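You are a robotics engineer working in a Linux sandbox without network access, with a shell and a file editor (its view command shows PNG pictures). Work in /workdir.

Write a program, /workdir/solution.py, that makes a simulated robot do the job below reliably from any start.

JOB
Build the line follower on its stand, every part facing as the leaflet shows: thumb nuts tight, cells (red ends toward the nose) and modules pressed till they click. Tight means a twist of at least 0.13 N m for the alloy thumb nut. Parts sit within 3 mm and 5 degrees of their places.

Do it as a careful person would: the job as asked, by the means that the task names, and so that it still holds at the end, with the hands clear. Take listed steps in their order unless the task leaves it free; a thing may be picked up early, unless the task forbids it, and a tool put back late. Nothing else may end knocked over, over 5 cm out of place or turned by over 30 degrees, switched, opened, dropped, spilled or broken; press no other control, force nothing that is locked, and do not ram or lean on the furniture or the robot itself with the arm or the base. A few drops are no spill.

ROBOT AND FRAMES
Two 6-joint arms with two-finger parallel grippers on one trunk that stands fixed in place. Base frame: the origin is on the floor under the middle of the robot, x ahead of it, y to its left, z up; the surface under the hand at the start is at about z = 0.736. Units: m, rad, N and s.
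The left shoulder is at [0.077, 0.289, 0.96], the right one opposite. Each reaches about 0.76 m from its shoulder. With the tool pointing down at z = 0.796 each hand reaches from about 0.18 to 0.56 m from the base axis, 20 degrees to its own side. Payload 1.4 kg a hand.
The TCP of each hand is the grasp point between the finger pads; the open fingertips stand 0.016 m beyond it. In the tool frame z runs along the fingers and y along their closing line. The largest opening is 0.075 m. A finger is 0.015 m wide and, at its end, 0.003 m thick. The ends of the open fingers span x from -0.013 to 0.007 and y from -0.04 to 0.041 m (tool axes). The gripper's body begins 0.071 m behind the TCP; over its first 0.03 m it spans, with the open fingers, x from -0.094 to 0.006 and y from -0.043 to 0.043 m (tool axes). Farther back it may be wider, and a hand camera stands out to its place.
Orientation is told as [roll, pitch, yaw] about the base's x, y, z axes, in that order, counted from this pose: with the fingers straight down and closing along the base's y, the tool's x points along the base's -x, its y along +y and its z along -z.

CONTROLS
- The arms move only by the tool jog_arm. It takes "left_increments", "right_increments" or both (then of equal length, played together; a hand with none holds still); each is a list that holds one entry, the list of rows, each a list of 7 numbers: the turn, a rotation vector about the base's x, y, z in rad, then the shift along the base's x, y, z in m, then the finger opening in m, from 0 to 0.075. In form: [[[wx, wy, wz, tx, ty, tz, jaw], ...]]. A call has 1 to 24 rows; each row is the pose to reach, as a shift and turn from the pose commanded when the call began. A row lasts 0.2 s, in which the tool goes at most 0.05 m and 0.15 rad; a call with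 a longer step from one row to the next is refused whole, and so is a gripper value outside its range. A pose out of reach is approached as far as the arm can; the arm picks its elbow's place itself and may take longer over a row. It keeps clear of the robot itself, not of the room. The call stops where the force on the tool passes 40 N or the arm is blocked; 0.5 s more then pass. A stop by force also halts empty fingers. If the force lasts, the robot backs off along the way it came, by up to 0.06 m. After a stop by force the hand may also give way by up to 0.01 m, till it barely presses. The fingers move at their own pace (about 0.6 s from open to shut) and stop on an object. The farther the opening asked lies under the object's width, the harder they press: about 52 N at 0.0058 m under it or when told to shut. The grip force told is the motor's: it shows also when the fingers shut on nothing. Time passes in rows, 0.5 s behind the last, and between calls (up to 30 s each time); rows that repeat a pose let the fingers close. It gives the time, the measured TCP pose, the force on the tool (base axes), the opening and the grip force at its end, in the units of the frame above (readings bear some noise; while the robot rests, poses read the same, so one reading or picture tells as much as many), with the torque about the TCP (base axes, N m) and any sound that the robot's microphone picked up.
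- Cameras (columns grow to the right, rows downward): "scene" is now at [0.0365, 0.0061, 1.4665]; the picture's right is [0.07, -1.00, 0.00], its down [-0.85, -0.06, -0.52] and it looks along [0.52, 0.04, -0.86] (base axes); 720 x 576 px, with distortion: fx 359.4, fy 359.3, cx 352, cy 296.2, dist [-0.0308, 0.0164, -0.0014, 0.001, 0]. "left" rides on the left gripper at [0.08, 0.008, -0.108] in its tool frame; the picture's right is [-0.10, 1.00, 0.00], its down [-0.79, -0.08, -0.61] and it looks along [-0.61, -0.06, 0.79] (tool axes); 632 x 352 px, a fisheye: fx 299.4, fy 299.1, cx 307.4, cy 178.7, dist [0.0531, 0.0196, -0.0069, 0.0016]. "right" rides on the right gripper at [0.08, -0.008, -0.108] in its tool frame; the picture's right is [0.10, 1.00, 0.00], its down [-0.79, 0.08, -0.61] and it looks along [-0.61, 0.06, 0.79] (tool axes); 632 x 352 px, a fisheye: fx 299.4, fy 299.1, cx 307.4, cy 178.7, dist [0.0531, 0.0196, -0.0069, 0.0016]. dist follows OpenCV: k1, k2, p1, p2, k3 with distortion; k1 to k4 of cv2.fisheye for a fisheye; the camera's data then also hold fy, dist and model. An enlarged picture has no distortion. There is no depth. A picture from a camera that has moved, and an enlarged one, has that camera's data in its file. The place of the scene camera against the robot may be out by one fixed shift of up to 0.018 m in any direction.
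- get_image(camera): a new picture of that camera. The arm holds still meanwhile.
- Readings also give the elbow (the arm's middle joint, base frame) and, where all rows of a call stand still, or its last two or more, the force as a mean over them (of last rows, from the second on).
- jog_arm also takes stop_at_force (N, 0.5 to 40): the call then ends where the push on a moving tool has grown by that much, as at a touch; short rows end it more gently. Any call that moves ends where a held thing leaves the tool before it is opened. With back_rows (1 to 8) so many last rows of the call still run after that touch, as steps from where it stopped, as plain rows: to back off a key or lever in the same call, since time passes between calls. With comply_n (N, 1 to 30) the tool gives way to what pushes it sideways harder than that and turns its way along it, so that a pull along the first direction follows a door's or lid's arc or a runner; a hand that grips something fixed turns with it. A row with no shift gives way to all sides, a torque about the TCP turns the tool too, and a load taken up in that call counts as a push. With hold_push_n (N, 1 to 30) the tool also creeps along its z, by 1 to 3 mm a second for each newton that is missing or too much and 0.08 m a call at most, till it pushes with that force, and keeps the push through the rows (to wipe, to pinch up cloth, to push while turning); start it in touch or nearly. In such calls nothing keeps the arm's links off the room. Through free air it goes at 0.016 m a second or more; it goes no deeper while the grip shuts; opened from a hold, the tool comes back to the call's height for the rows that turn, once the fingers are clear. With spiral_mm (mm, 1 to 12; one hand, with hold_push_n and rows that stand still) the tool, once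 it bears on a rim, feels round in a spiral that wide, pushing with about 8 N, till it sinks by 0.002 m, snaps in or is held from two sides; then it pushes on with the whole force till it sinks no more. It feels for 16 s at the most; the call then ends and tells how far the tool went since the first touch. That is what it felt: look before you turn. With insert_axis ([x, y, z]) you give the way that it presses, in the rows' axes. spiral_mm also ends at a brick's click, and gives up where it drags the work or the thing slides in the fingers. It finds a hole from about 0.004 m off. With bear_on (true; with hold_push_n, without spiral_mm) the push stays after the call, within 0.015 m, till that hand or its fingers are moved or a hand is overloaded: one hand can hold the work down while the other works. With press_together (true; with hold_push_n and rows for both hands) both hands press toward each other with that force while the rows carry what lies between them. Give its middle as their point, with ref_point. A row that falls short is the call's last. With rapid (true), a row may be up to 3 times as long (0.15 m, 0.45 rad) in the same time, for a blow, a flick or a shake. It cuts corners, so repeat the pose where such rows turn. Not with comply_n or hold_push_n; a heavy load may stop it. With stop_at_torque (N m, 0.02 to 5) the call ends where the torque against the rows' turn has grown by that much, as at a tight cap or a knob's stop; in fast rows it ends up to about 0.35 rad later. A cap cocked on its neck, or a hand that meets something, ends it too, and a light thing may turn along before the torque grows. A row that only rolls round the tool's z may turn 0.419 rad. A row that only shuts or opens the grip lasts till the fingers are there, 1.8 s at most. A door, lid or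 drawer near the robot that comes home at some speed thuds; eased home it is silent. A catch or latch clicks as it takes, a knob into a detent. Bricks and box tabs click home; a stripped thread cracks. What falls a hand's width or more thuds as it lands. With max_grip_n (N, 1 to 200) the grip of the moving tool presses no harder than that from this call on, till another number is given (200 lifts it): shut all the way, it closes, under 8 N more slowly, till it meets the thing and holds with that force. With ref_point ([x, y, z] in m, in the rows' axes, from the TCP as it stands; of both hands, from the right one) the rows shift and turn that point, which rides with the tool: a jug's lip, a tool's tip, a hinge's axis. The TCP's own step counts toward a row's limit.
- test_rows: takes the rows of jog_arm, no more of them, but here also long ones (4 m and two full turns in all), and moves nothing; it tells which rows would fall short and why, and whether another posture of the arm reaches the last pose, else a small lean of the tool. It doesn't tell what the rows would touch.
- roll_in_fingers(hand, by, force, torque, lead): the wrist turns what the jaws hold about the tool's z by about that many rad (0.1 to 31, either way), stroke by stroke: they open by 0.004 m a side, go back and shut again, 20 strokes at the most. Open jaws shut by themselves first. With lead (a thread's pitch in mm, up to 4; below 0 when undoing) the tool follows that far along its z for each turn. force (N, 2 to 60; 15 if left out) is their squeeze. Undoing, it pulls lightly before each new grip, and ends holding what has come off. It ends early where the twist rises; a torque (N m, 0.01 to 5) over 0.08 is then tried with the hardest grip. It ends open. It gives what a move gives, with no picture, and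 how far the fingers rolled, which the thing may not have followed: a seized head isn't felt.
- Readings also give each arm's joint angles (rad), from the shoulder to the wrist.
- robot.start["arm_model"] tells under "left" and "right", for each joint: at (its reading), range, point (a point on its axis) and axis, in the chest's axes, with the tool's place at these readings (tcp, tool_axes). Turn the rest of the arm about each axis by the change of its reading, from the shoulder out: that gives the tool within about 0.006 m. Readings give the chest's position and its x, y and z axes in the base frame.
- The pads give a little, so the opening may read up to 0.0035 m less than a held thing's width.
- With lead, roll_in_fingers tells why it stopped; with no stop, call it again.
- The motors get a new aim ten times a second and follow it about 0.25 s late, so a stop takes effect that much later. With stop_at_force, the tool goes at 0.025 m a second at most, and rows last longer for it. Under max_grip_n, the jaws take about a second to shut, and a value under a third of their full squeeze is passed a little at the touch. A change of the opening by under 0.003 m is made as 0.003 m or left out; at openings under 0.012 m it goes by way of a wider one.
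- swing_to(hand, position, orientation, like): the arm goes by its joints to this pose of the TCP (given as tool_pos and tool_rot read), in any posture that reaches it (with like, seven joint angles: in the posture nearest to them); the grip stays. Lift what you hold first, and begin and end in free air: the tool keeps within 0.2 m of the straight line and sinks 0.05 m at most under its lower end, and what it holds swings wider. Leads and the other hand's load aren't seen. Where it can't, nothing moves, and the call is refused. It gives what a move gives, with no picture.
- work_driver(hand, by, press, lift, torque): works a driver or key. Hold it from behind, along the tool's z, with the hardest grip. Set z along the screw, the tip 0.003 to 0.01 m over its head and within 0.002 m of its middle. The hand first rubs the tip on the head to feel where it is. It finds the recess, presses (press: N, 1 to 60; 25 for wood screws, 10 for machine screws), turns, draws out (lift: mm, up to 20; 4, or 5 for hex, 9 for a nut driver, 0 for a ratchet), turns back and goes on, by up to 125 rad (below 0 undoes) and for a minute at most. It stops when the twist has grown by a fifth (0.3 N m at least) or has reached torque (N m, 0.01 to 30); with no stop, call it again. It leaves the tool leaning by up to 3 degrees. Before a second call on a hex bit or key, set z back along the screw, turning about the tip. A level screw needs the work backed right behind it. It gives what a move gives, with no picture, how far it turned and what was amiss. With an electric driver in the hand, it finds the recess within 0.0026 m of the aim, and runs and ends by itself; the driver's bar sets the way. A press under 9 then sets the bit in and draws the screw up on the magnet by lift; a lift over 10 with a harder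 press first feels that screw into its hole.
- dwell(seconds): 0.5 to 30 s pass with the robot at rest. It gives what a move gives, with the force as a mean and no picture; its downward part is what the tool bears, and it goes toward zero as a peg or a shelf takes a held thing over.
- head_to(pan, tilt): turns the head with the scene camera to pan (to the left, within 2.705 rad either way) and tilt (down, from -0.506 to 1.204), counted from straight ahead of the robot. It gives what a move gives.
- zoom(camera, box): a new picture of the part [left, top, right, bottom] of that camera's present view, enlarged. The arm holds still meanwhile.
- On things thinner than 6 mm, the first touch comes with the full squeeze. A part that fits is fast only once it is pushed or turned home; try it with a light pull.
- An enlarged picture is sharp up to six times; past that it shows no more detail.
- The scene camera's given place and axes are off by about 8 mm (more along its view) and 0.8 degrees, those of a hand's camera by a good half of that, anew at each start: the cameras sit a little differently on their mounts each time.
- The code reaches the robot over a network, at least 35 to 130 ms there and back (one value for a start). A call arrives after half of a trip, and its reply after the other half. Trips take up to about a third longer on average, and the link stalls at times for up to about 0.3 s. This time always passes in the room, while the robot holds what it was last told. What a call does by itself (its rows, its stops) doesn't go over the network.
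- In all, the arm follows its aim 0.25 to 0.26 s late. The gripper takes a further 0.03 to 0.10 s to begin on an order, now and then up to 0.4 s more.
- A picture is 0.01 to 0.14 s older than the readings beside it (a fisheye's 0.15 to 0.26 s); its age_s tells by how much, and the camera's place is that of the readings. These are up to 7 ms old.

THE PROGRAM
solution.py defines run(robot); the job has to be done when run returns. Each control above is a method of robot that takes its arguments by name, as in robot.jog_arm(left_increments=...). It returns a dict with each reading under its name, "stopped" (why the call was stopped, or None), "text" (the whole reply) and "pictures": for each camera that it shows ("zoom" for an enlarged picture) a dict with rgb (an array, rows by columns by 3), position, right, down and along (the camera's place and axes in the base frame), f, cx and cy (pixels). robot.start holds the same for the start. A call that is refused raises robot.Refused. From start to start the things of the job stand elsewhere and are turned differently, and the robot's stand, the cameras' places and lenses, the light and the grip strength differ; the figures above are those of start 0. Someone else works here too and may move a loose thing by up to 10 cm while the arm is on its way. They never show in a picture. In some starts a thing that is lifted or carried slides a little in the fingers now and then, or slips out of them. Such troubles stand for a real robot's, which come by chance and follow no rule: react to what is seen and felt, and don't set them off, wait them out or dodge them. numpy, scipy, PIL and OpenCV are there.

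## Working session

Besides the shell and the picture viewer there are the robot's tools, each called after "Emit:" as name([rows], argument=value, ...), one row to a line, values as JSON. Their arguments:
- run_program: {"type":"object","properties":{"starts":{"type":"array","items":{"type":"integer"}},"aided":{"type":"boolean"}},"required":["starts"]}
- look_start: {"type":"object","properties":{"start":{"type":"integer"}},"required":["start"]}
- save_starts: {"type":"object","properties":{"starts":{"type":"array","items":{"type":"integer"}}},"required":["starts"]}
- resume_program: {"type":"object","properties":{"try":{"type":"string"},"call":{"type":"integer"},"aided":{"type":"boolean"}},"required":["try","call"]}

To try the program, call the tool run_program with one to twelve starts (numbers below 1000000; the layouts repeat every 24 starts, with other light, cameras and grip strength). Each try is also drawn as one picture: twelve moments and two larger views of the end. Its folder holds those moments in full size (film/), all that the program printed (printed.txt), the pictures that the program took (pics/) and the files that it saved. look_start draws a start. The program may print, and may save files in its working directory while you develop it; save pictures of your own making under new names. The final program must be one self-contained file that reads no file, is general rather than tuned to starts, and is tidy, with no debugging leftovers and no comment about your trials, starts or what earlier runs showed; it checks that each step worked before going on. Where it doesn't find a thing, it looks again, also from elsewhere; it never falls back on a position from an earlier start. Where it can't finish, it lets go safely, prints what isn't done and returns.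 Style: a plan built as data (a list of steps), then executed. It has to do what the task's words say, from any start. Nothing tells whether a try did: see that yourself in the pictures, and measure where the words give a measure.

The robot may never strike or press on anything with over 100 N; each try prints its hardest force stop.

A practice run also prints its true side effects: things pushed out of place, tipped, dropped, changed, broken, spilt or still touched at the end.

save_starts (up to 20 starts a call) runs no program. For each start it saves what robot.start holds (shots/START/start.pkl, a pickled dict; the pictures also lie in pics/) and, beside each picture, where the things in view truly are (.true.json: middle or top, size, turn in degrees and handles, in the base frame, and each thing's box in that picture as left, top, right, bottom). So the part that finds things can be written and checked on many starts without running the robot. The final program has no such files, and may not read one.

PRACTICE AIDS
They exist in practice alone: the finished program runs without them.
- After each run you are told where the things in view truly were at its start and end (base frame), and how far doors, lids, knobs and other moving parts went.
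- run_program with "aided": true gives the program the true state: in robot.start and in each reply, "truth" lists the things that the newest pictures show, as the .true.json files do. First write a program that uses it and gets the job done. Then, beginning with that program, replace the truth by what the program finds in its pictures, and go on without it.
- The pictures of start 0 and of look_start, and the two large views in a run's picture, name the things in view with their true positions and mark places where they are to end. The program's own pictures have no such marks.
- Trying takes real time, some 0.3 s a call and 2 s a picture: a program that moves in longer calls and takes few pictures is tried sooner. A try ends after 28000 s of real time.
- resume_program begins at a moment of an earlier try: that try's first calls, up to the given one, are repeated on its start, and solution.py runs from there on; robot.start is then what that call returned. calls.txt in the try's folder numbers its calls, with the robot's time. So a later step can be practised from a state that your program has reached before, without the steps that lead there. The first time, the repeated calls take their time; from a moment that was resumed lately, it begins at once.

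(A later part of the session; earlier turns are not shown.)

```bash
cd /workdir/dev; cat src/j_grips.py src/k_handle.py src/l_fit.py
```

```text
# ----------------------------------------------------------------------------
# Ways to grip the parts, and journeys from where they lie to where they belong
# ----------------------------------------------------------------------------


@dataclass(frozen=True)
class Pinch:
    """Two opposite faces of a part (mm): where they lie along an axis, and, in the other two axes,
    the rectangle that the pads can bear on and the places for the fingertips, each with a cost.
    For a pinch across two edges, these axes are slanted by so many degrees about x and y."""
    axis: int
    faces: tuple
    patch: tuple
    anchors: tuple
    slant: tuple = (0, 0)


def board_pinches(width, length):
    def anchors(half):
        return (0, 9.3, 0), (-0.4 * half, 9.3, 0.4), (0.4 * half, 9.3, 0.4)
    return [Pinch(0, (-width / 2, width / 2), (-length / 2, length / 2, 8.5, 10.1), anchors(min(length, 28) / 2)),
            Pinch(1, (-length / 2, length / 2), (-width / 2, width / 2, 8.5, 10.1), anchors(width / 2))]


PINCHES = {
    "line sensor": board_pinches(16, 24),
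    "buzzer": [*board_pinches(16, 16), *[Pinch(axis, (-1.9 * side, 15.1 * side), (-4, 4, 11.5, 11.5), ((0, 11.5, 8),), np.multiply(slant, side))
                                         for axis, slant in enumerate([(0, -34), (34, 0)]) for side in SIDES]],
    "driver": [*board_pinches(20, 28), Pinch(1, (5.6, 12.6), (-8, 8, 10.1, 18), ((0, 17, 8),))],
    "controller": [board_pinches(18, 45)[0], Pinch(1, (-23.5, 22.5), (-4, 4, 8.5, 11), ((0, 9.7, 1),)),
                   *[Pinch(1, (-19, 19), (x - 1.25, x + 1.25, 0, 8.5), ((x, 2.5, 1), (x, 4, 1))) for x in (-7.6, 7.6)]],
    "range sensor": [Pinch(1, (-22.5, 22.5), (3.1, 4.7, 10.1, 30.9), ((3.9, 16, 0), (3.9, 20.5, 0), (3.9, 25, 0.3))),
                     Pinch(0, (-8.2, 4.7), (7, 19, 15, 26), ((11, 20.5, 1.5),)),
                     Pinch(0, (-8.2, 4.7), (-19, -7, 15, 26), ((-11, 20.5, 1.5),)),
                     Pinch(2, (0, 30.9), (3.5, 5.5, -12, 12), ((4.4, 0, 2),))],
    "thumb nut": [Pinch(0, (-8.9, 8.9), (0, 0, 3, 12), ((0, 7.5, 0), (0, 5, 0.1), (0, 10, 0.1)))],
    "cell": [Pinch(1, (-9, 9), (-30, 30, 0, 0), ((0, 0, 0), (-16, 0, 8), (16, 0, 8)))],
    "drive unit": [Pinch(0, (-12.3, 12.3), (-50, -2, 0, 0), ((-36, 0, 0),)),
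                   Pinch(0, (-30, 30), (-64.5, -58.5, 0, 0), ((-61.5, 0, 0),)),
                   Pinch(1, (-65.5, -57.5), (-10, 10, 15, 28), ((0, 22, 0),))],
    "clamp bar": [Pinch(0, (-9, 9), (-42, 42, 0, 6), ((0, 3, 0), *[(y, 3, abs(y) / 60) for y in (-28, -20, 20, 28)]))],
    "deck": [Pinch(1, (-29, 29), (-74, 74, 0, 3), ((0, 1.5, 0), (-20, 1.5, 0.6), (20, 1.5, 0.6)))],
}
ROOMS = ((8 * MM, 0.0), (5 * MM, 0.3), (2.5 * MM, 1.2))
TIPPINGS = ((0, 0.0), (12 * DEG, 1.5), (21 * DEG, 9.0), (35 * DEG, 50.0))
SKEWS = np.arange(-40, 41, 8) * DEG
STOP_COST = 4.0


@dataclass
class Grips:
    """Poses of the tool in a part's frame, each with the widest opening that the part itself leaves room for."""
    poses: np.ndarray
    widths: np.ndarray
    costs: np.ndarray
    widest: np.ndarray


def pierces(solid, points):
    """Whether any of some points (..., n, 3) is inside a solid."""
    return np.any([np.any(np.all(points @ solid.planes[a:b, :3].T < solid.planes[a:b, 3], axis=-1), axis=-1)
                   for a, b in zip(solid.plane_at, solid.plane_at[1:])], axis=0)


def socket_grips():
    """The fingertips stand on the deck and close on its two rear sockets; so the hand may lean, and reaches farther."""
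    poses = [frame(rot_x(lean * DEG) @ rot_z(np.pi / 2) @ TOOL_DOWN) for lean in range(0, 46, 5)]
    soles = [min(apply(pose, FINGERTIPS), key=lambda point: point[2]) * [0, 1, 1] for pose in poses]
    return [(shift(*(np.array([13.5, 0, 2.5]) * MM - sole)) @ pose, 48.7 * MM, 3.5, 59 * MM)
            for pose, sole in zip(poses, soles)]


@cache
def grips_of(kind, spacing=10):
    poses, widths, costs = [], [], []
    for pinch in PINCHES[kind]:
        axes = rot(np.radians([*pinch.slant, 0])).T
        closing, flat = axes[pinch.axis], np.delete(axes, pinch.axis, 0)
        middle, width = closing * np.mean(pinch.faces) * MM, np.ptp(pinch.faces) * MM
        u0, u1, v0, v1 = pinch.patch
        patch = np.mgrid[u0:u1 + 0.1:0.5, v0:v1 + 0.1:0.5].reshape(2, -1).T * MM @ flat + middle
        for angle, side, (u, v, cost) in itertools.product(np.arange(0, 360, spacing) * DEG, SIDES, pinch.anchors):
            along = -np.array([np.sin(angle), np.cos(angle)]) @ flat
            R = np.c_[np.cross(side * closing, along), side * closing, along]
            least = np.inf
            for past in (0, 2, 4.5, 8):
                pose = frame(R, np.array([u, v]) * MM @ flat + middle - R @ [-MM, 0, (15.5 - past) * MM])
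                x, _, z = apply(inverse(pose), patch).T / MM
                on_pad = (z < 14.3) & (z > -8) & (x < 5.5) & (x > -5.3 + 0.82 * (z - 14.7))
                length = np.sqrt(12 * (x[on_pad].var() + z[on_pad].var())) if on_pad.any() else 0
                deep = 15.5 - z[on_pad].min() if on_pad.any() else 0
                total = cost + 7 / max(length, 0.1) + 3 / max(deep, 0.1)
                if length > 4 and deep > 3 and total < least - 0.05:
                    least = total
                    poses, widths, costs = poses + [pose], widths + [width], costs + [total]
    poses, widths, costs = np.array(poses), np.array(widths), np.array(costs)
    strays = [FINGERTIPS + np.array([x, 0, z]) * 2 * MM for x, z in ((0, 0), (-1, 0), (-0.7, 0.7), (0, 1), (0.7, 0.7), (1, 0))]
    fingers = opened(np.vstack([*strays, FINGER_ROOTS]), widths + 0.002)
    free = ~(pierces(SOLIDS[kind], apply(poses, fingers)) | pierces(SOLIDS[kind], apply(poses, HAND_BODY + 0.004 * UP)))
    found = list(zip(poses[free], widths[free], costs[free], itertools.repeat(OPEN)))
    found += socket_grips() if kind == "deck" else []
    return Grips(*map(np.array, zip(*found)))


def tools_at(kind, pose, grips, tipping=0.0):
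    """The tool's pose for each likeness of a part's pose (rows) and each grip (columns).

    A tool that would lean far can lean less by tipping the part onto an edge, from where it settles by itself.
    """
    tools = (pose @ SYMMETRIES[kind])[:, None] @ grips.poses
    if not tipping:
        return tools
    tipped = tools @ frame(rot_y(-np.sign(tools[..., 2, 0]) * tipping))
    outline = apply(inverse(grips.poses), SOLIDS[kind].corners)
    tipped[..., :2, 3] += np.einsum("lgab,gb->lga", (tools - tipped)[..., :2, :3], outline.mean(1))
    tipped[..., 2, 3] += np.subtract(*(np.einsum("lgb,gnb->lgn", T[..., 2, :3], outline).min(2) for T in (tools, tipped)))
    return np.where(tools[..., 2:3, 2:3] > -np.cos(38 * DEG), tipped, np.eye(4))


def holds(hand, tools, grips, terrain, leeway=0.0, care=1, rise=0.03):
    """What it costs to hold a part with each of these tool poses (infinite where it cannot be done),
    and how far the fingers may open there. Care puts more weight on an easy posture and a free view."""
    costs, openings = np.full(tools.shape[:2], np.inf), np.zeros(tools.shape[:2])
    at = np.array(np.nonzero((tools[..., 2, 2] < -0.45) & (np.abs(tools[..., 2, 1]) < 0.62)))
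    at = at[:, terrain.clearance(apply(tools[tuple(at)], HAND_BODY[-32:]), 7) > 0.004 - 3 * leeway]
    q = hand.calibration.rough_joints(tools[tuple(at)] + np.multiply.outer([0, rise], shift(z=1) - np.eye(4))[:, None])
    effort = strain(q, 50 * leeway).max(0)
    at, q, effort = at[:, effort < 1], q[0, effort < 1], effort[effort < 1]
    if not len(q):
        return costs, openings
    tool, width = tools[tuple(at)], grips.widths[at[1]]
    body = np.minimum(terrain.clearance(apply(tool, HAND_BODY), 7) - 0.004, plinth_clearance(hand, q)) + 3 * leeway
    body = np.minimum(body, terrain.clearance(arm_spine(hand.calibration, q), ARM_RADIUS + 5) - ARM_RADIUS * MM + 10 * leeway)
    flatness = np.linalg.norm(tool[:, :2, :3] @ unit(SIGHT_LINE[-1] - SIGHT_LINE[0]), axis=1)
    cost = (8 * (care - 1) * np.maximum(flatness - 0.6, 0) ** 2 + 3 * tool[:, 2, 1] ** 2
            + care * (3 * effort ** 2 + (np.arccos(np.minimum(-tool[:, 2, 2], 1)) / 0.8) ** 2)
            + np.where(body > 0, np.clip(1 - body / 0.01, 0, 1), np.inf) + 2 * care * (terrain.clearance(apply(tool, SIGHT_LINE)) < 0))
    for mishap in hand.mishaps:
        cost += 2.5 * np.exp(-np.sum((difference(tool, mishap) / np.repeat([0.25, 0.04], 3)) ** 2, axis=1))
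    tips = terrain.clearance(apply(tool, opened(FINGERTIPS, width + 0.001)))
    for room, price in ROOMS[::-1]:
        opening = np.minimum(width + 2 * room, grips.widest[at[1]])
        tips = np.minimum(tips, terrain.clearance(apply(tool, opened(FINGERTIPS, opening)), 0 if leeway else 1))
        roots = terrain.clearance(apply(tool, opened(FINGER_ROOTS, opening)), 2 if leeway else 3)
        total = cost + price + np.where(np.minimum(tips, roots - MM) > 0.4 * MM - leeway, np.clip(1 - tips / 0.002, 0, 2), np.inf)
        better = total < costs[tuple(at)]
        costs[tuple(at[:, better])], openings[tuple(at[:, better])] = total[better], opening[better]
    return costs, openings


def free_places(kind, terrain):
    """A few places before the chassis where a part can be put down, with level ground and room round them."""
    radius = int(np.max(np.linalg.norm(SOLIDS[kind].corners - SOLIDS[kind].middle, axis=1)) / MM) + 8
    cells = np.mgrid[-0.3:0.31:0.01, -0.31:-0.04:0.01, 0:0.005:0.01].reshape(3, -1).T
    level = np.where(over_board(cells), 0, TABLE)
    to_edge = np.abs(cells[:, 1] - BOARD_LOW[1]) / MM
    cost = np.where((to_edge > radius) & (terrain.height(cells, radius) < level + MM), 0.0, np.inf)
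    for reach, price in ((25, 1.0), (50, 0.5)):
        cost += price * np.clip((terrain.height(cells, radius + reach) - level) / 0.02, 0, 1.5)
    places = []
    for x in (0.02, 0.17, -0.15):
        best = np.argmin(cost + np.linalg.norm(cells - [x, -0.19, 0], axis=1) / 0.08)
        if np.isfinite(cost[best]):
            places.append(cells[best])
            cost[np.linalg.norm(cells - cells[best], axis=1) < 0.06] = np.inf
    return places


@dataclass
class Start:
    """How a part is taken up; the shutting fingers turn it on the spot by the skew."""
    cost: float
    hand: Hand
    grip: np.ndarray
    width: float
    opening: float
    widest: float
    skew: float


class Journey:
    """The cheapest way to bring a part to its goal, with as many stops on the bench for a new grip as it takes."""

    def __init__(self, shop, part, goal):
        self.hands, self.part, self.terrain = shop.hands, part, shop.terrain(part)
        self.grips, self.stops, self.remaining = grips_of(part.kind), [goal], np.zeros(1)
        self.charted, self.widest = False, OPEN
        self.onward = {hand: self.costs(hand, goal) + self.grips.costs for hand in self.hands}

    def costs(self, hand, pose, tipping=0.0):
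        tools = tools_at(self.part.kind, pose, self.grips, tipping)
        return holds(hand, tools, self.grips, self.terrain, 0, self.care(pose))[0].min(0)

    def care(self, pose):
        """An upright hand on a bent arm is steadiest, which counts at the goal, and most where a part is to be pressed."""
        return 1 if pose is not self.stops[0] else 7 if self.part.kind in SOCKETS else 1.5 if self.part.kind == "drive unit" else 4

    def chart(self):
        """Work out what the rest of the journey costs from each way of lying at each free place."""
        kind, self.charted = self.part.kind, True
        for place in free_places(kind, self.terrain):
            for R, firm in stances(kind):
                self.stops += [lying(kind, turn, place, self.terrain) for turn in headings(kind, R, 30 * DEG) if firm]
        leaving, arriving = {}, {}
        for hand in self.hands:
            costs = np.array([[self.costs(hand, stop, tipping) + price for stop in self.stops] for tipping, price in TIPPINGS[:-1]])
            leaving[hand], arriving[hand] = costs[0], np.vstack([costs[0, :1], costs.min(0)[1:]])
        self.remaining = np.r_[0, np.full(len(self.stops) - 1, np.inf)]
        for _ in range(5):
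            self.remaining[1:] = STOP_COST + np.min([(leaving[hand] + self.onward[hand]).min(1) for hand in self.hands], 0)[1:]
            self.onward = {hand: (arriving[hand] + self.remaining[:, None]).min(0) + self.grips.costs for hand in self.hands}
        self.remaining = np.minimum(self.remaining, 10 * STOP_COST)

    def cheapest(self, grips, onward, skew=0.0):
        """The best start with some grips, given what each hand's way onward costs with each of them."""
        kind, starts = self.part.kind, []
        tools = tools_at(kind, turn_about(rot_z(skew), self.part.middle) @ self.part.pose, grips)
        for hand in self.hands:
            costs, openings = holds(hand, tools, grips, self.terrain)
            roomy = (openings - 0.002) * np.cos(skew) > grips.widths + 0.014 * abs(np.sin(skew))
            turning = 0.1 * (3 - np.sum(tools[..., :3, :3] * hand.pose[:3, :3], axis=(2, 3)))
            costs += onward[hand] + turning + np.where(roomy, abs(skew) / 0.15, np.inf)
            at = likeness, k = np.unravel_index(np.argmin(costs), costs.shape)
            starts.append(Start(costs[at], hand, SYMMETRIES[kind][likeness] @ grips.poses[k], grips.widths[k],
                                openings[at], grips.widest[k], skew))
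        return min(starts, key=lambda start: start.cost)

    def best_start(self):
        return self.cheapest(self.grips, self.onward)

    def any_start(self, spacing=10, skews=(0,)):
        """The easiest way to take the part up, wherever it may lead."""
        grips = grips_of(self.part.kind, spacing)
        return min((self.cheapest(grips, dict.fromkeys(self.hands, grips.costs), skew) for skew in skews), key=lambda start: start.cost)

    def start(self):
        if self.best_start().cost > STOP_COST + 3 and not self.charted:
            self.chart()
        start = self.best_start()
        if not np.isfinite(start.cost):
            start = self.any_start(2.5, SKEWS)
        if not np.isfinite(start.cost):
            raise Trouble(f"there is no way to grip the {self.part.kind}")
        self.widest = start.widest
        say('start', self.part.kind, start.cost, start.hand.hand, 'width', start.width / MM, start.opening / MM, 'skew', start.skew / DEG, 'along', (self.part.pose @ start.grip)[:3, 2], 'tip', apply(start.grip, np.array([0, 0, .016])) / MM, len(self.stops))  #D
        return start

    def next_stop(self, hand, aside=False):
        """Where the hand takes the part as it holds it now: the pose, whether it is the goal, and how far to open."""
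        if aside and not self.charted:
            self.chart()
        grip, best = Grips(*(np.array([value]) for value in (inverse(hand.hold), hand.width, 0, self.widest))), (np.inf,)
        for (tipping, price), k in itertools.product(TIPPINGS, np.argsort(self.remaining)):
            if self.remaining[k] + price < best[0] and (k or not (aside or tipping)):
                tools = tools_at(self.part.kind, self.stops[k], grip, tipping)
                costs, openings = holds(hand, tools, grip, self.terrain, 1.5 * MM, self.care(self.stops[k]))
                cost, at = costs.min() + price + self.remaining[k], (np.argmin(costs), 0)
                best = (cost, tools[at] @ hand.hold, k == 0, openings[at]) if cost < best[0] else best
        if len(best) == 1 and not self.charted:
            self.chart()
            return self.next_stop(hand)
        if len(best) == 1:
            raise Trouble(f"there is no place to put the {self.part.kind} down")
        say('stop', best[0], best[2], apply(best[1], self.part.solid.middle) / MM, 'tilt', np.degrees(np.arccos(np.clip(best[1][2, 2], -1, 1))), 'along', (best[1] @ inverse(hand.hold))[:3, 2], best[3] / MM)  #D
        return best[1:]
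# ----------------------------------------------------------------------------
# Picking up and putting down
# ----------------------------------------------------------------------------

SQUEEZE = 0.008
HOVER = 0.03


def backed(tool, distance):
    """A pose of the tool, drawn back in the plane of its fingers and as steeply as may be."""
    closing = tool[:3, 1]
    return shift(*(distance * unit(UP - closing * closing[2]))) @ tool


def nearest_likeness(kind, pose, reference):
    """Of the poses in which a part looks the same, the one that is turned least from another."""
    likenesses = pose @ SYMMETRIES[kind]
    return likenesses[np.argmax(np.sum(likenesses[:, :3, :3] * reference[:3, :3], axis=(1, 2)))]


def see_held(shop, hand, view):
    """Find how a part sits in the fingers; it may have slid or turned between the pads."""
    tool, solid = view.pose @ inverse(hand.mount), hand.held.solid
    others = shop.landmarks() + shop.clutter() + [(gripper(hand.gap), tool)]
    axes, pivot = np.kron(np.eye(2), tool[:3, :3]), apply(tool, np.array([0, 0, 0.012]))

    def fitted(expected, start, spread, reaches):
        prior = axes @ stiffness(np.array([1, 3 * spread, 1]) * DEG, np.array([1.5 * spread, 0.5, 0.4 * spread]) * MM) @ axes.T
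        fit = fit_edges([view], [(solid, expected)], others, pivot, 4 * prior, reaches, start @ inverse(expected), 4)
        return fit, fit.motion @ expected

    fit, pose = fitted(tool @ hand.first_hold, tool @ hand.hold, 1, (16, 8, 4, 3))
    if fit.match < min(0.6, hand.match - 0.1):
        guesses = []
        for angle in np.array([0, -10, 10, -22, 22, -36, 36]) * DEG:
            turned = turn_about(rot(tool[:3, 1] * angle), pivot) @ tool @ hand.hold
            for score, turn in search_shift(view, [(solid, turned)], others, 0.1 * view.f):
                guesses.append((score * (1 - 0.4 * abs(angle)), shift(*(apply(turn, pivot) - pivot)) @ turned))
        starts = [guess for _, guess in sorted(guesses, key=lambda guess: -guess[0])[:3]]
        ray = unit(pivot - view.pose[:3, 3])
        starts = [shift(*(depth * MM * ray)) @ start for start in starts for depth in (0, 7, -7)]
        slid = max([(fit, pose)] + [fitted(start, start, 5, (14, 7, 4, 3)) for start in starts], key=lambda item: item[0].worth)
        say('  slide search', fit.match, fit.worth, slid[0].match, slid[0].worth, fmt(axes.T @ twist_of(slid[1] @ inverse(pose), pivot)))  #D
        if slid[0].match > fit.match + 0.1:
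            fit, pose = slid
            hand.first_hold = inverse(tool) @ pose
    say('  held', fit.match, fmt(axes.T @ twist_of(pose @ inverse(tool @ hand.hold), pivot)))  #D
    hand.hold, hand.match = inverse(tool) @ pose, fit.match
    snap('held', view, shop.landmarks() + hand.bodies(tool), shop.clutter())  #D
    if 0 < fit.match < 0.3:
        raise Trouble(f"the {hand.held.kind} does not show in the fingers")


def inspect(shop, hand, width=0.0):
    """Look at a held part and at what is round it."""
    middle = apply(hand.load, hand.held.solid.middle)
    see_held(shop, hand, shop.look(hand, middle, max(width, 0.13, hand.held.solid.span + 0.03)))


def close_on(shop, part, start):
    """From above a part, bring the fingers round it and shut them."""
    hand, grip, width = start.hand, start.grip, start.width
    tool = part.pose @ grip
    hand.approach(tool)
    say('  at grip', fmt(difference(hand.pose, tool)))  #D
    hand.settle(tool, apply(tool, np.array([0, 0, 0.014])), np.diag(1 / np.r_[[min(0.03, 0.5 * MM / width)] * 3, MM, MM, 0.8 * MM]))
    miss = inverse(hand.pose) @ tool
    say('  settled', fmt(difference(hand.pose, tool)), hand.force)  #D
    if norm(miss[:3, 3]) > 0.004:
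        raise Trouble(f"the fingers do not get round the {part.kind}")
    hand.grip(max(width - SQUEEZE, 0))
    say('  gripped', hand.gap / MM, 'of', width / MM, hand.reply[hand.hand + '_grasp_force'])  #D
    if not width - 0.0042 < hand.gap < width + 0.001 + 0.02 * abs(start.skew):
        raise Trouble(f"the fingers have missed the {part.kind}")
    in_plane = difference(inverse(hand.pose) @ tool, np.eye(4)) * [0, 1, 0, 1, 0, 1]
    hand.hold = hand.first_hold = moved(np.eye(4), in_plane) @ inverse(grip)
    hand.held, hand.width, hand.weight, hand.match = part, width, WEIGHTS.get(part.kind, 0.0), 1.0
    part.on_rest = part.on_chassis = False
    shop.parts.remove(part)


def pick_up(shop, journey):
    """Take the part of a journey from where it lies; gives the hand that holds it."""
    part = journey.part
    for _ in range(3):
        start, expected = journey.start(), part.pose
        hand, skew = start.hand, inverse(expected) @ turn_about(rot_z(start.skew), part.middle) @ expected
        grip, hand.jaw = skew @ start.grip, start.opening
        shop.travel(hand, hand.joints(backed(expected @ grip, HOVER)))
        check_on(shop, hand, part)
        part.pose = nearest_likeness(part.kind, part.pose, expected)
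        change = difference(part.pose @ grip, expected @ grip)
        say('  found off by', fmt(change))  #D
        if norm(change[3:]) < 0.005 and norm(change[:3]) < 9 * DEG:
            part.pose = part.pose @ skew
            close_on(shop, part, start)
            hand.follow(hand.line(backed(hand.pose, HOVER), 0.011))
            inspect(shop, hand)
            return hand
    raise Trouble(f"the {part.kind} is never where it was seen")


def let_go(shop, hand, opening):
    """Open the fingers, so that the part belongs to the bench again."""
    part = hand.give_up()
    shop.parts.append(part)
    hand.grip(opening)
    return part


def withdraw(hand):
    hand.follow(hand.line(backed(hand.pose, 0.024), 0.009))


def put_down(shop, hand, pose, opening):
    kind, terrain = hand.held.kind, shop.terrain()
    shop.travel(hand, hand.joints(shift(z=0.02) @ pose @ inverse(hand.hold)))
    inspect(shop, hand, 0.3)
    tool = pose @ inverse(hand.hold)
    fingers = apply(tool, opened(FINGERTIPS, [hand.width, opening]).reshape(-1, 3))
    tool = shift(z=max(0.0, -terrain.clearance(fingers))) @ tool
    hand.approach(tool)
    say('  put down', fmt(difference(hand.load, pose)), hand.force)  #D
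    part = let_go(shop, hand, opening)
    part.pose = lying(kind, settled(kind, pose[:3, :3]), part.middle, terrain)
    withdraw(hand)
# ----------------------------------------------------------------------------
# Fitting a held part to its seat
# ----------------------------------------------------------------------------

ABOVE_GATE = 3.2 * MM
FEELING = np.array([(0, 0), (1.2, 0), (-1.2, 0), (0, 0.6), (0, -0.6), (2.2, 0)]) * MM


@dataclass(frozen=True)
class Gate:
    """A narrow place on a part's way down (mm and degrees): how high above the seat it is, how far
    the part may be off there along x and y and turned about each axis, how far aside it is best led,
    how far below it the part has surely passed and by how much the part seems farther off than it is."""
    height: float
    play: tuple
    turns: tuple
    aside: tuple = (0, 0)
    through: float = 1.8
    beyond: float = 0.5

    def gauge(self, slant):
        """What counts is how far a part is from the slanted line along which it will be dipped."""
        skew = np.eye(6)
        skew[3:5, 5] = -slant[:2]
        return skew / np.r_[np.radians(self.turns), np.multiply([*self.play, 2.0], MM)][:, None]


def height_over(hand, goal):
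    middle = hand.held.solid.middle
    return apply(hand.load, middle)[2] - apply(goal, middle)[2]


def watch(shop, hand):
    """Look at the held part near its seat, where there is no room to make up for a big slide."""
    hold = hand.hold
    inspect(shop, hand)
    slide = difference(hand.hold, hold)
    if norm(slide[:3]) > 6 * DEG or norm(slide[3:]) > 4 * MM:
        raise Trouble(f"the {hand.held.kind} has slid in the fingers")


def line_up(shop, hand, target, point, gauge):
    """Bring the held part to a pose: roughly at first, and finely once the camera has seen it close by."""
    for _ in range(3):
        hand.settle(target @ inverse(hand.hold), point, gauge / 3, 2)
        watch(shop, hand)
        miss = twist_of(target @ inverse(hand.load), point)
        say('  line up', fmt(miss), gauge @ miss)  #D
        if norm(miss[3:]) < 5 * MM:
            break
    hand.settle(target @ inverse(hand.hold), point, gauge, 8)
    say('  lined  ', gauge @ twist_of(target @ inverse(hand.load), point))  #D


def rub(hand, target, point, gate, width):
    """Let a part that bears lightly on a rim wander round a pose below it, so that it can drop in."""
    angles = np.arange(1, 15) * np.pi / 3.5
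    sizes = width * np.minimum(1, np.linspace(4, 0.5, len(angles)))
    twists = [np.r_[0, 0, 0.5 * gate.turns[2] * DEG * np.sin(1.5 * angle), MM * np.cos(angle), MM * np.sin(angle), 0] for angle in angles]
    path = [hand.joints(motion(size * twist, point) @ target @ inverse(hand.hold)) for size, twist in zip(sizes, twists)]
    hand.send(hand.aims_along(hand.q, [*path, hand.joints(target @ inverse(hand.hold))])[0])


def pass_gate(shop, hand, goal, gate, floor):
    """The part is dipped in by the shoulder alone: with all other joints at rest its way is known best."""
    sight = unit((apply(hand.load, hand.held.solid.middle) - hand.camera[:3, 3]) * [1, 1, 0])
    way = shift(*(gate.aside + gate.beyond * sight[:2]) * MM) @ goal
    height = gate.height * MM
    point = apply(way, hand.held.solid.middle * [1, 1, 0]) + height * UP
    depth = min(height - floor + 0.5 * MM, 4.5 * MM)

    def passed():
        astray = norm(twist_of(hand.load @ inverse(way), point)[3:5])
        return height_over(hand, goal) < height - min(0.4 * depth, gate.through * MM) and astray < 5.5 * MM

    for toward, across in FEELING:
        if passed():
            return
        swing = hand.calibration.jacobian(hand.q, point)[3:, 1]
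        offset = toward * sight + across * np.cross(UP, sight)
        start = shift(*(offset + height * UP + ABOVE_GATE * swing / swing[2])) @ way
        if height_over(hand, start) < -2 * MM:
            hand.follow(hand.line(shift(z=MM - height_over(hand, start)) @ hand.pose, 0.002))
        elif height_over(hand, start) > 2.5 * MM:
            hand.approach(start @ inverse(hand.hold))
        line_up(shop, hand, start, point, gate.gauge(swing / swing[2]))
        fall = height_over(hand, goal) - height
        dipped = [hand.q + np.eye(6)[1] * sink / -swing[2] for sink in fall + depth * np.array([0, 0.45, 1, 1])]
        hand.send(list(hand.aim_for(np.array(dipped), np.eye(6)[1])))
        say('  dipped', fmt(difference(hand.load, goal)), 'gate', gate.height, hand.force)  #D
        if height_over(hand, goal) > height - 0.75 * depth:
            watch(shop, hand)
            say('  seen  ', fmt(difference(hand.load, goal)))  #D
        for width in (1.5, 3):
            if not passed():
                rub(hand, shift(z=height - depth) @ way, point, gate, width)
                watch(shop, hand)
                say('  rubbed', fmt(difference(hand.load, goal)))  #D
    if not passed():
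        raise Trouble(f"the {hand.held.kind} does not go into its seat")


def press_home(shop, hand, goal, gate):
    """Press harder and harder until the part clicks, and then once more, as its seat may have a second catch."""
    for force in (19, 26, 30, 32, 32):
        clicked = hand.clicks
        hand.bear_down(apply(hand.load, hand.held.solid.middle), force * np.array([0.3, 0.6, 0.85, 1, 1, 1, 0.6, 0.25, 0]))
        say('  pressed', force, hand.clicks, fmt(difference(hand.load, goal)), hand.force)  #D
        if clicked:
            return
        if not hand.clicks:
            watch(shop, hand)
            miss = difference(hand.load, goal)
            say('  seen  ', fmt(miss))  #D
            if norm(miss[3:5]) > 1.5 * MM or norm(miss[:3]) > 4 * DEG:
                hand.follow(hand.line(shift(z=gate.height * MM + ABOVE_GATE - miss[5]) @ hand.pose, 0.002))
                pass_gate(shop, hand, goal, gate, 0)
    if not hand.clicks:
        raise Trouble(f"the {hand.held.kind} does not click")


def bed_down(hand, goal, gate):
    """Rub a part down that hangs a little above its seat."""
    if height_over(hand, goal) > 1.5 * MM:
        rub(hand, shift(z=-1.5 * MM) @ goal, apply(goal, hand.held.solid.middle), gate, 1.5)
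        say('  bedded', fmt(difference(hand.load, goal)), hand.force)  #D


def insert(shop, hand, goal, gates):
    """Lead the held part down through its gates until it rests."""
    margin = 0.014 + 2 * np.sqrt(hand.calibration.doubt(hand.joints(goal @ inverse(hand.hold)))[5, 5])
    above = shift(*gates[0].aside * np.full(2, MM), gates[0].height * MM + margin) @ goal
    shop.travel(hand, hand.joints(above @ inverse(hand.hold)))
    inspect(shop, hand, 0.2)
    hand.clicks = 0
    for gate, floor in zip(gates, [gate.height * MM + ABOVE_GATE for gate in gates[1:]] + [0]):
        pass_gate(shop, hand, goal, gate, floor)
    if height_over(hand, goal) > 1.5 * MM:
        hand.approach(shift(z=-0.5 * MM) @ goal @ inverse(hand.hold))
    say('  down', fmt(difference(hand.load, goal)), hand.force)  #D
```

```bash
cd /workdir/dev; cat src/g_sight.py src/g_room.py
```

```text
# ----------------------------------------------------------------------------
# Noticing things on the bench and telling what they are
# ----------------------------------------------------------------------------

MAIN_COLOURS = {"drive unit": "yellow", "clamp bar": "red", "deck": "white", "cell": "green", "buzzer": "orange",
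                "driver": "red", "controller": "blue", "range sensor": "teal", "line sensor": "purple"}
COMPASS = rot_z(np.arange(16) * np.pi / 8)[:, 0]
LONG = 0.06
SURE = 0.7


def within_reach(points):
    """Whether places belong to that part of the bench where things may lie."""
    x, y = np.abs(points[..., 0]), points[..., 1]
    return (x < 0.59) & (y > -0.35) & (y < np.where(x > 0.225, 0.29, 0.16))


class Novelty:
    """How a picture, at a coarser scale, differs from the known bodies in it."""

    def __init__(self, view, bodies, scale, window):
        self.view, self.scale, self.maps = view, scale, {}
        small = cv2.resize(view.smooth(0.3 * scale), None, fx=1 / scale, fy=1 / scale, interpolation=cv2.INTER_AREA)
        self.shape = small.shape[:2]
        self.pixels = (np.indices(self.shape)[::-1].transpose(1, 2, 0) + 0.5) * scale - 0.5
        depth, colour, owner, _ = trace(view, bodies, self.pixels.reshape(-1, 2))
        self.points = apply(view.pose, view.rays(self.pixels.reshape(-1, 2)) * depth[:, None]).reshape(small.shape)
        self.depth, self.owner = depth.reshape(self.shape), owner.reshape(self.shape)
        self.expected = tones(colour ** 2, 110).reshape(small.shape)
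        self.bare, change = np.zeros(self.shape, bool), tones(small, view.level) - self.expected
        lighting = np.zeros_like(change) + np.median(change[self.owner >= 0], axis=0)
        for level in (0, TABLE):
            flat = ((np.abs(self.points[..., 2] - level) < 0.1 * MM) & (self.owner == 0)).astype(np.uint8)
            inner = cv2.erode(flat, np.ones((3, 3))) > 0
            if inner.sum() > 60:
                self.bare |= inner
                lighting[flat > 0] = self.background(change, inner, window)[flat > 0]
        self.change = change - lighting
        self.surprise = self.oddness(self.change)

    @staticmethod
    def oddness(change):
        """Shadows make a surface darker, and hardly change its hue."""
        light = change[..., 0] / np.where(change[..., 0] > 0, 0.06, 0.16)
        return np.sqrt(light ** 2 + np.sum(change[..., 1:] ** 2, axis=-1) / (0.035 + 0.1 * np.abs(change[..., 0])) ** 2)

    def background(self, change, mask, window):
        smooth = np.zeros_like(change) + np.median(change[mask], axis=0)
        for width, tolerance in ((2 * window, 6), (window, 3), (window, 2)):
            weight = (mask / (1 + (self.oddness(change - smooth) / tolerance) ** 4)).astype(np.float32)[..., None]
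            blurred = cv2.GaussianBlur(np.dstack([(change - smooth) * weight, weight]), (0, 0), width)
            smooth += blurred[..., :3] / (blurred[..., 3:] + 0.02)
        return smooth

    def spots(self, colours=()):
        """The middles of the patches that stand out from the bare bench, or elsewhere have one of some colours; the plainest first."""
        odd = self.bare & (self.surprise > 2.2)
        for colour in colours:
            alike = (self.evidence(0.8 * np.array(COLOURS[colour])) > 0.3) & (self.depth > 0.15)
            odd |= cv2.morphologyEx(alike.astype(np.uint8), cv2.MORPH_OPEN, np.ones((3, 3))) > 0
        odd = cv2.morphologyEx((odd & within_reach(self.points)).astype(np.uint8), cv2.MORPH_CLOSE, np.ones((3, 3)))
        count, labels = cv2.connectedComponents(odd)
        area = (self.depth * self.scale / self.view.f / MM) ** 2
        found = []
        for label in range(1, count):
            patch = labels == label
            weight = np.sum(area[patch] * np.minimum(self.surprise[patch], 6))
            floor = self.points[patch].mean(0)
            if weight > 150 and patch.sum() > 3 and norm(floor - self.view.pose[:3, 3]) < 0.45:
                found.append((weight, self.view.on_level(self.pixels[patch].mean(0), floor[2] + 0.007)[0]))
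        return sorted(found, key=lambda item: -item[0])

    def evidence(self, colour):
        """For each place of the picture, how much better a colour explains it than the known bodies do."""
        key = tuple(np.round(colour / 10))
        if key not in self.maps:
            meant = tones((10 * np.array(key)) ** 2, 110) - self.expected
            miss = (self.change - meant) / np.array([0.4, 0.14, 0.14])
            miss[..., 1:] /= 1 + 1.2 * np.linalg.norm(meant[..., 1:], axis=-1, keepdims=True)
            plain = np.where(self.bare, np.minimum(self.surprise, 8), np.minimum(self.surprise / 3, 2.5))
            self.maps[key] = np.log((1 + plain ** 2 / 2) / (2 + np.minimum(np.sum(miss ** 2, axis=-1), 40)))
        return self.maps[key]

    def score(self, solid, pose, reach=0, stride=1):
        """The evidence for a body at the best of its shifts by some strides, that shift, its area (mm2) and the share of it that shows."""
        corners = self.view.project(apply(pose, solid.corners))
        at, skip = (corners + 0.5) / self.scale, max(1, stride // 2)
        low, high = (np.clip(end, 0, self.shape[::-1]).astype(int) for end in (at.min(0), at.max(0) + 1))
        places = np.mgrid[low[1]:high[1]:skip, low[0]:high[0]:skip].reshape(2, -1)
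        depth, colour, owner, _ = trace(self.view, [(solid, pose)], self.pixels[tuple(places)])
        shown = (owner == 0) & (depth < self.depth[tuple(places)] + 0.004)
        if not shown.any():
            return -np.inf, np.zeros(2), 0.0, 0.0
        steps = stride * np.mgrid[-reach:reach + 1, -reach:reach + 1].reshape(2, -1, 1)
        at = np.clip(places[:, None, shown] + steps, 0, np.array(self.shape)[:, None, None] - 1)
        shades, which = np.unique(np.round(colour[shown], -1), axis=0, return_inverse=True)
        totals = sum(self.evidence(shade)[tuple(at[..., which.ravel() == k])].sum(1) for k, shade in enumerate(shades))
        area = (depth[shown].mean() * skip * self.scale / self.view.f / MM) ** 2
        share = self.view.inside(corners).mean() * shown.sum() / np.sum(owner == 0)
        return area * totals.max(), steps[::-1, totals.argmax(), 0] * self.scale, area * shown.sum(), share


@cache
def outer_points(kind):
    return skin(SOLIDS[kind], 0.005)


def lying(kind, R, place, terrain):
    """The pose of a part, turned so, that rests on the terrain with its middle over a place."""
    pose = frame(R, np.r_[place[:2], 0] - R @ SOLIDS[kind].middle)
    return shift(z=-terrain.clearance(apply(pose, outer_points(kind)))) @ pose


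def on_sight_line(kind, R, view, pixel, terrain):
    """Likewise, with its middle seen at a pixel."""
    eye, points = view.pose[:3, 3], (outer_points(kind) - SOLIDS[kind].middle) @ R.T
    ray = (view.on_level(pixel, 0)[0] - eye) / -eye[2]
    low, high = TABLE, min(0.11, eye[2] - 0.02)
    for count in (25, 25):
        heights = np.linspace(high, low, count)
        free = terrain.clearance(points + (eye + np.outer(heights - eye[2], ray))[:, None]) > 0
        last = count - 1 - np.argmax(free[::-1])
        high, low = heights[last], heights[min(last + 1, count - 1)]
    return frame(R, eye + (high - eye[2]) * ray - R @ SOLIDS[kind].middle)


def unlike(kind, turns, R, angle):
    """Whether a turn of a part looks different, by more than an angle, from all of some others."""
    return not turns or np.einsum("nab,sab->ns", turns, R @ SYMMETRIES[kind][:, :3, :3]).max() < 1 + 2 * np.cos(angle)


def leaning(kind, ways):
    """The turns in which a part may lie flat or leaning down some ways, each with the number of its stance."""
    leans = [np.eye(3)] + [rot(np.cross(UP, way) * angle * DEG) for angle in (13, 27, 40) for way in ways]
    return [(k, lean @ turn) for lean in leans for k, (R, _) in enumerate(stances(kind)) for turn in headings(kind, R, 15 * DEG)]


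@cache
def leaning_anyhow(kind):
    found = []
    for stance, R in leaning(kind, COMPASS):
        if unlike(kind, [turn for _, turn in found], R, 13 * DEG):
            found.append((stance, R))
    return found


def likely_turns(kind, place, terrain):
    """At a step, a small part may lean down it; a long one may lie across anything near by."""
    solid = SOLIDS[kind]
    heights = terrain.height(place + np.multiply.outer([0.2, 0.4, 0.6] if solid.span > LONG else [0.4], COMPASS * solid.span))
    if np.ptp(heights) < 0.004:
        return leaning(kind, [])
    if solid.span > LONG:
        return leaning_anyhow(kind)
    return leaning(kind, [unit((heights.mean() - heights[0]) @ COMPASS + 1e-9)])


@dataclass
class Finding:
    kind: str
    pose: np.ndarray
    match: float
    evidence: float
    area: float
    shown: float

    @property
    def worth(self):
        return max(self.evidence, 60 * self.match) * (0.3 + self.match)

    @property
    def sound(self):
        """Colours and outline both speak for it, or else the outline alone does so beyond doubt."""
        needed = 0.75 if self.evidence < 0.25 * self.area else 0.45 if self.kind in MAIN_COLOURS else 0.58
        return self.shown > 0.65 and self.match > needed


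def examine(novelty, others, kind, pose, terrain):
    """Fit a part that lies on the terrain to a picture, beginning at a guess; the larger it is, the more its size tells its height."""
    solid, view = SOLIDS[kind], novelty.view
    per_mm, bulk = view.f * MM / norm(pose[:3, 3] - view.pose[:3, 3]), max(1.0, solid.span / 0.05)
    for reaches in ((max(2.4 * per_mm * bulk, 9), 7), (6, 3)):
        flat = np.ptp(terrain.height(apply(pose, outer_points(kind)))) < MM
        level = flat and settled(kind, pose[:3, :3])[2] @ pose[2, :3] > np.cos(6 * DEG)
        prior = stiffness(np.array([0.15, 0.15, 8] if level else [5, 5, 8]) * DEG, np.array([3, 3, (0.15 if level else 0.4) * bulk ** 2]) * bulk * MM)
        R, middle = pose[:3, :3], apply(pose, solid.middle)
        steep = unit(view.pose[:3, 3] - middle)[2] > 0.45
        resting = on_sight_line(kind, R, view, view.project(middle), terrain) if steep else lying(kind, R, middle, terrain)
        pose = pose if solid.span > LONG and reaches[0] < 9 else resting
        fit = fit_edges([view], [(solid, pose)], others, apply(pose, solid.middle), prior, reaches, spacing=4)
        pose = fit.motion @ pose
    evidence, _, area, shown = novelty.score(solid, pose)
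    return Finding(kind, pose, fit.match, evidence, area, shown)


def confirm(novelty, others, kind, pose, terrain):
    """Fit a part where it should be, and if need be from a little to each side."""
    findings = []
    for step in [np.zeros(3), *3.5 * MM * rot_z(np.arange(6) * np.pi / 3)[:, 0]]:
        findings.append(examine(novelty, others, kind, shift(*step) @ pose, terrain))
        if findings[-1].match > SURE:
            break
    return max(findings, key=lambda found: found.match)


def strip_gap(view, pose, others):
    """How much lighter the middle of a buzzer's base looks than its corners, on its x faces and its y faces.

    The gap between its two strips shows on the y faces; a face that is not seen gives 0.
    """
    eye = apply(inverse(pose), view.pose[:3, 3]) - [0, 0, 0.004]
    tone = tones(view.smooth(1.2), view.level)[..., 0]
    contrasts = []
    for axis in (0, 1):
        points = np.zeros((3, 3, 4, 3))
        points[..., axis] = 6.5 * np.sign(eye[axis])
        points[..., 1 - axis] = np.add.outer([-5.4, 0, 5.4], [-0.4, 0, 0.4])[..., None]
        points[..., 2] = [1.2, 1.8, 2.4, 3]
        points = apply(pose, points.reshape(-1, 3) * MM)
        pixels = view.project(points)
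        hidden = trace(view, others + [(SOLIDS["buzzer"], pose)], pixels)[0] < apply(inverse(view.pose), points)[:, 2] - 0.003
        if abs(unit(eye)[axis]) < 0.4 or hidden.any() or not view.inside(pixels).all():
            contrasts.append(0.0)
        else:
            left, middle, right = cv2.remap(tone, pixels[None].astype(np.float32), None, cv2.INTER_LINEAR).reshape(3, -1).mean(1)
            contrasts.append(middle - min(left, right) + 1e-6)
    return contrasts


def likeliest_bore(view, pixels, place):
    """Which of some pixels looks most like a nut's bore, dark in an even ring; gives its point at the height of a place."""
    rings = view.project(place + np.multiply.outer([MM, 4.5 * MM, 7 * MM], COMPASS).reshape(-1, 3)) - view.project(place)
    tone = cv2.remap(tones(view.smooth(1.2), view.level)[..., 0], (pixels[:, None] + rings).astype(np.float32), None, cv2.INTER_LINEAR)
    bore, ring = np.split(tone, [len(COMPASS)], axis=1)
    return view.on_level(pixels[np.argmax((ring.mean(1) - bore.mean(1)) / (ring.std(1) + 0.03))], place[2])[0]


def identify(novelty, others, place, kinds, terrain):
    """What lies near a place in a close view: the findings, the best first."""
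    view, guesses, findings = novelty.view, [], []
    distance = norm(place - view.pose[:3, 3])
    seen_at = np.linalg.norm(novelty.pixels - view.project(place), axis=2) * distance / view.f

    def aligned(kind, R, pixel, reach, share):
        stride = max(1, round(share * SOLIDS[kind].span * view.f / distance / novelty.scale))
        score, step, *_ = novelty.score(SOLIDS[kind], on_sight_line(kind, R, view, pixel, terrain), reach, stride)
        return score, pixel + step

    for kind in kinds:
        near = seen_at < SOLIDS[kind].span / 2 + 0.006
        colours = {name: np.array(COLOURS[name]) for name in {piece.colour for piece in SOLIDS[kind].pieces}}
        gains = np.max([novelty.evidence(shade * colour)[near] for colour in colours.values() for shade in (1, 0.6)], 0).clip(0)
        if kind not in MAIN_COLOURS:
            bore = likeliest_bore(view, novelty.pixels[seen_at < max(0.022, 1.5 * seen_at.min())], place + 0.005 * UP)
            findings.append(examine(novelty, others, kind, lying(kind, np.eye(3), bore, terrain), terrain))
        elif novelty.evidence(0.8 * colours[MAIN_COLOURS[kind]])[near].clip(0).sum() < 0.1 * gains.sum():
            continue
        if gains.sum() > 10:
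            middle = np.average(novelty.pixels[near], axis=0, weights=gains)
            guesses += [(*aligned(kind, R, middle, 6, 0.06), kind, stance, R)
                        for stance, R in likely_turns(kind, view.on_level(middle, place[2])[0], terrain)]
    guesses.sort(key=lambda guess: -guess[0])
    chosen, tried = {kind: [] for kind in kinds}, set()
    for rank, (score, pixel, kind, stance, R) in enumerate(guesses):
        rival = not chosen[kind] and score > 0.7 * guesses[0][0]
        wanted = rank < 40 and len(findings) < 9 or rival or kind == guesses[0][2] and (kind, stance) not in tried
        if wanted and unlike(kind, chosen[kind], R, 18 * DEG):
            tried.add((kind, stance))
            chosen[kind].append(R)
            pose = on_sight_line(kind, R, view, aligned(kind, R, pixel, 3, 0.03)[1], terrain)
            findings.append(examine(novelty, others, kind, pose, terrain))
    return sorted(findings, key=lambda found: -found.worth)
# ----------------------------------------------------------------------------
# Keeping clear: a map of heights, and the bulk of a hand and its arm
# ----------------------------------------------------------------------------

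WALLS = Solid([block(0, 440, 1400, 120, -12, 1200, "white", edges=False),
               *[block(660 * side, 0, 100, 1200, -12, 1200, "white", edges=False) for side in SIDES]])
PLINTH = Solid([block(-100, 0, 500, 920, 0, 895, "black", edges=False)])


class Terrain:
    """The heights of bodies on a grid of one millimetre."""

    CORNER, CELLS = np.array([-0.7, -0.6]), np.array([1400, 1050])

    def __init__(self, bodies, ground=None):
        heights = np.full(self.CELLS, TABLE, np.float32) if ground is None else ground.widened(0).copy()
        for solid, pose in bodies:
            cells = (apply(pose, solid.corners)[:, :2] - self.CORNER) / MM
            normals = solid.planes[:, :3] @ pose[:3, :3].T + [0, 0, 1e-9]
            offsets = solid.planes[:, 3] + normals @ pose[:3, 3] + 0.3 * MM * np.hypot(*normals.T[:2])
            for k in range(len(solid.pieces)):
                own = cells[solid.corner_at[k]:solid.corner_at[k + 1]]
                low, high = (np.clip(end, 0, self.CELLS).astype(int) for end in (own.min(0), own.max(0) + 2))
                x, y = np.ogrid[low[0]:high[0], low[1]:high[1]]
                x, y, top, bottom = x * MM + self.CORNER[0], y * MM + self.CORNER[1], np.inf, -np.inf
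                for face in range(solid.plane_at[k], solid.plane_at[k + 1]):
                    level = (offsets[face] - normals[face, 0] * x - normals[face, 1] * y) / normals[face, 2]
                    if normals[face, 2] > 0:
                        top = np.minimum(top, level)
                    else:
                        bottom = np.maximum(bottom, level)
                patch = heights[low[0]:high[0], low[1]:high[1]]
                patch[:] = np.maximum(patch, np.where(top >= bottom, top, TABLE))
        self.maps = {0: heights}

    def widened(self, spread):
        """The map with every body grown sideways by so many millimetres."""
        if spread not in self.maps:
            shape = cv2.MORPH_ELLIPSE if 1 < spread < 8 else cv2.MORPH_RECT
            self.maps[spread] = cv2.dilate(self.maps[0], cv2.getStructuringElement(shape, (2 * spread + 1,) * 2))
        return self.maps[spread]

    def height(self, points, spread=0):
        x, y = (np.clip((points[..., k] - self.CORNER[k]) / MM + 0.5, 0, self.CELLS[k] - 1).astype(int) for k in (0, 1))
        return self.widened(spread)[x, y]

    def clearance(self, points, spread=0):
        """How far the lowest of some points (..., n, 3) stays above the map."""
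        return np.min(points[..., 2] - self.height(points, spread), axis=-1)


def finger_points(levels, across):
    """Points on the inner and the outer face of both fingers when they are shut."""
    sections = np.array(FINGER[::-1])
    points = []
    for z in levels:
        x0, x1, y0, y1 = (np.interp(z, sections[:, 0], sections[:, k]) for k in range(1, 5))
        points += [(x, side * max(y, 0.01), z) for x in np.linspace(x0, x1, across) for y in (y0, y1) for side in SIDES]
    return np.array(points) * MM


def skin(solid, spacing):
    """Points spread over the corners and the long edges of a solid's pieces."""
    points = []
    for piece in solid.pieces:
        first, second = np.split(piece.corners, 2)
        for start, end in ((first, second), (first, np.roll(first, 1, 0)), (second, np.roll(second, 1, 0))):
            count = int(np.linalg.norm(end - start, axis=1).max() / spacing) + 2
            points.append(np.linspace(start, end, count).reshape(-1, 3))
    points = np.vstack(points)
    spread = points[np.unique(np.round(points / (0.7 * spacing)), axis=0, return_index=True)[1]]
    return np.vstack([solid.corners[ConvexHull(solid.corners).vertices], spread])


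FINGERTIPS = finger_points((16, 14.7, 10.5, 6, 1, -5), 4)
FINGER_HEELS = MM * np.array([(-93, y * side, -51) for y in (4, 14, 24) for side in SIDES])
FINGER_ROOTS = np.vstack([finger_points((-12, -20, -28, -38, -48, -56, -63), 5), FINGER_HEELS])
HAND_BODY = MM * np.array([(x, y, z) for x in np.linspace(-90, 6, 7) for y in np.linspace(-46, 46, 7) for z in (-69, -100)
                           if x in (-90, 6) or abs(y) == 46 or z == -69]
                          + [(x, y, z) for x, z in ((40, -100), (68, -103), (88, -94), (106, -118), (88, -140))
                             for y in (-24, -8, 8, 24)])
SIGHT_LINE = np.linspace([5, 0, 0], [70, 0, -95], 24) * MM
ARM_RADIUS = 40


def opened(points, opening):
    """Points of the fingers at one opening, or at each of several."""
    return points + np.multiply.outer(np.asarray(opening) / 2, np.sign(points) * [0, 1, 0])


def arm_spine(calibration, q):
    """The middles of balls that fill an arm from its elbow to its hand's motor."""
    frames = calibration.foot @ link_frames(q + calibration.values[6:12])
    joints = frames[..., :3, 3]
    forearm = [apply(frames[..., 2, :, :], np.array([x, 0, 0.06])) for x in np.linspace(0, 0.245, 6)]
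    hand = [apply(frames[..., 5, :, :], np.array([x, 0, 0])) for x in (0, 0.035)]
    return np.stack([joints[..., 2, :], *forearm, (joints[..., 3, :] + joints[..., 4, :]) / 2, *hand], axis=-2)


def plinth_clearance(arm, q):
    """How far a hand stays from the zone round the plinth that the robot refuses to enter."""
    x, y, z = np.moveaxis(apply(arm.stand @ forward(q), HAND_BODY), -1, 0)
    return np.maximum.reduce([x - 0.171, np.abs(y) - 0.47, z - 0.86]).min(-1)


def strain(q, leeway=0.0):
    """How near joint angles come to their ends and the elbow to being straight: 0 is easy, 1 too much."""
    room = np.minimum(q - JOINT_LOW, JOINT_HIGH - q) - 0.06 + leeway * np.array([0.8, 0.8, 2, 0.8, 0.8, 0.8])
    return np.clip(1 - room / np.array([0.1, 0.1, 0.35, 0.15, 0.3, 0.12]), 0, 1).max(-1)
```

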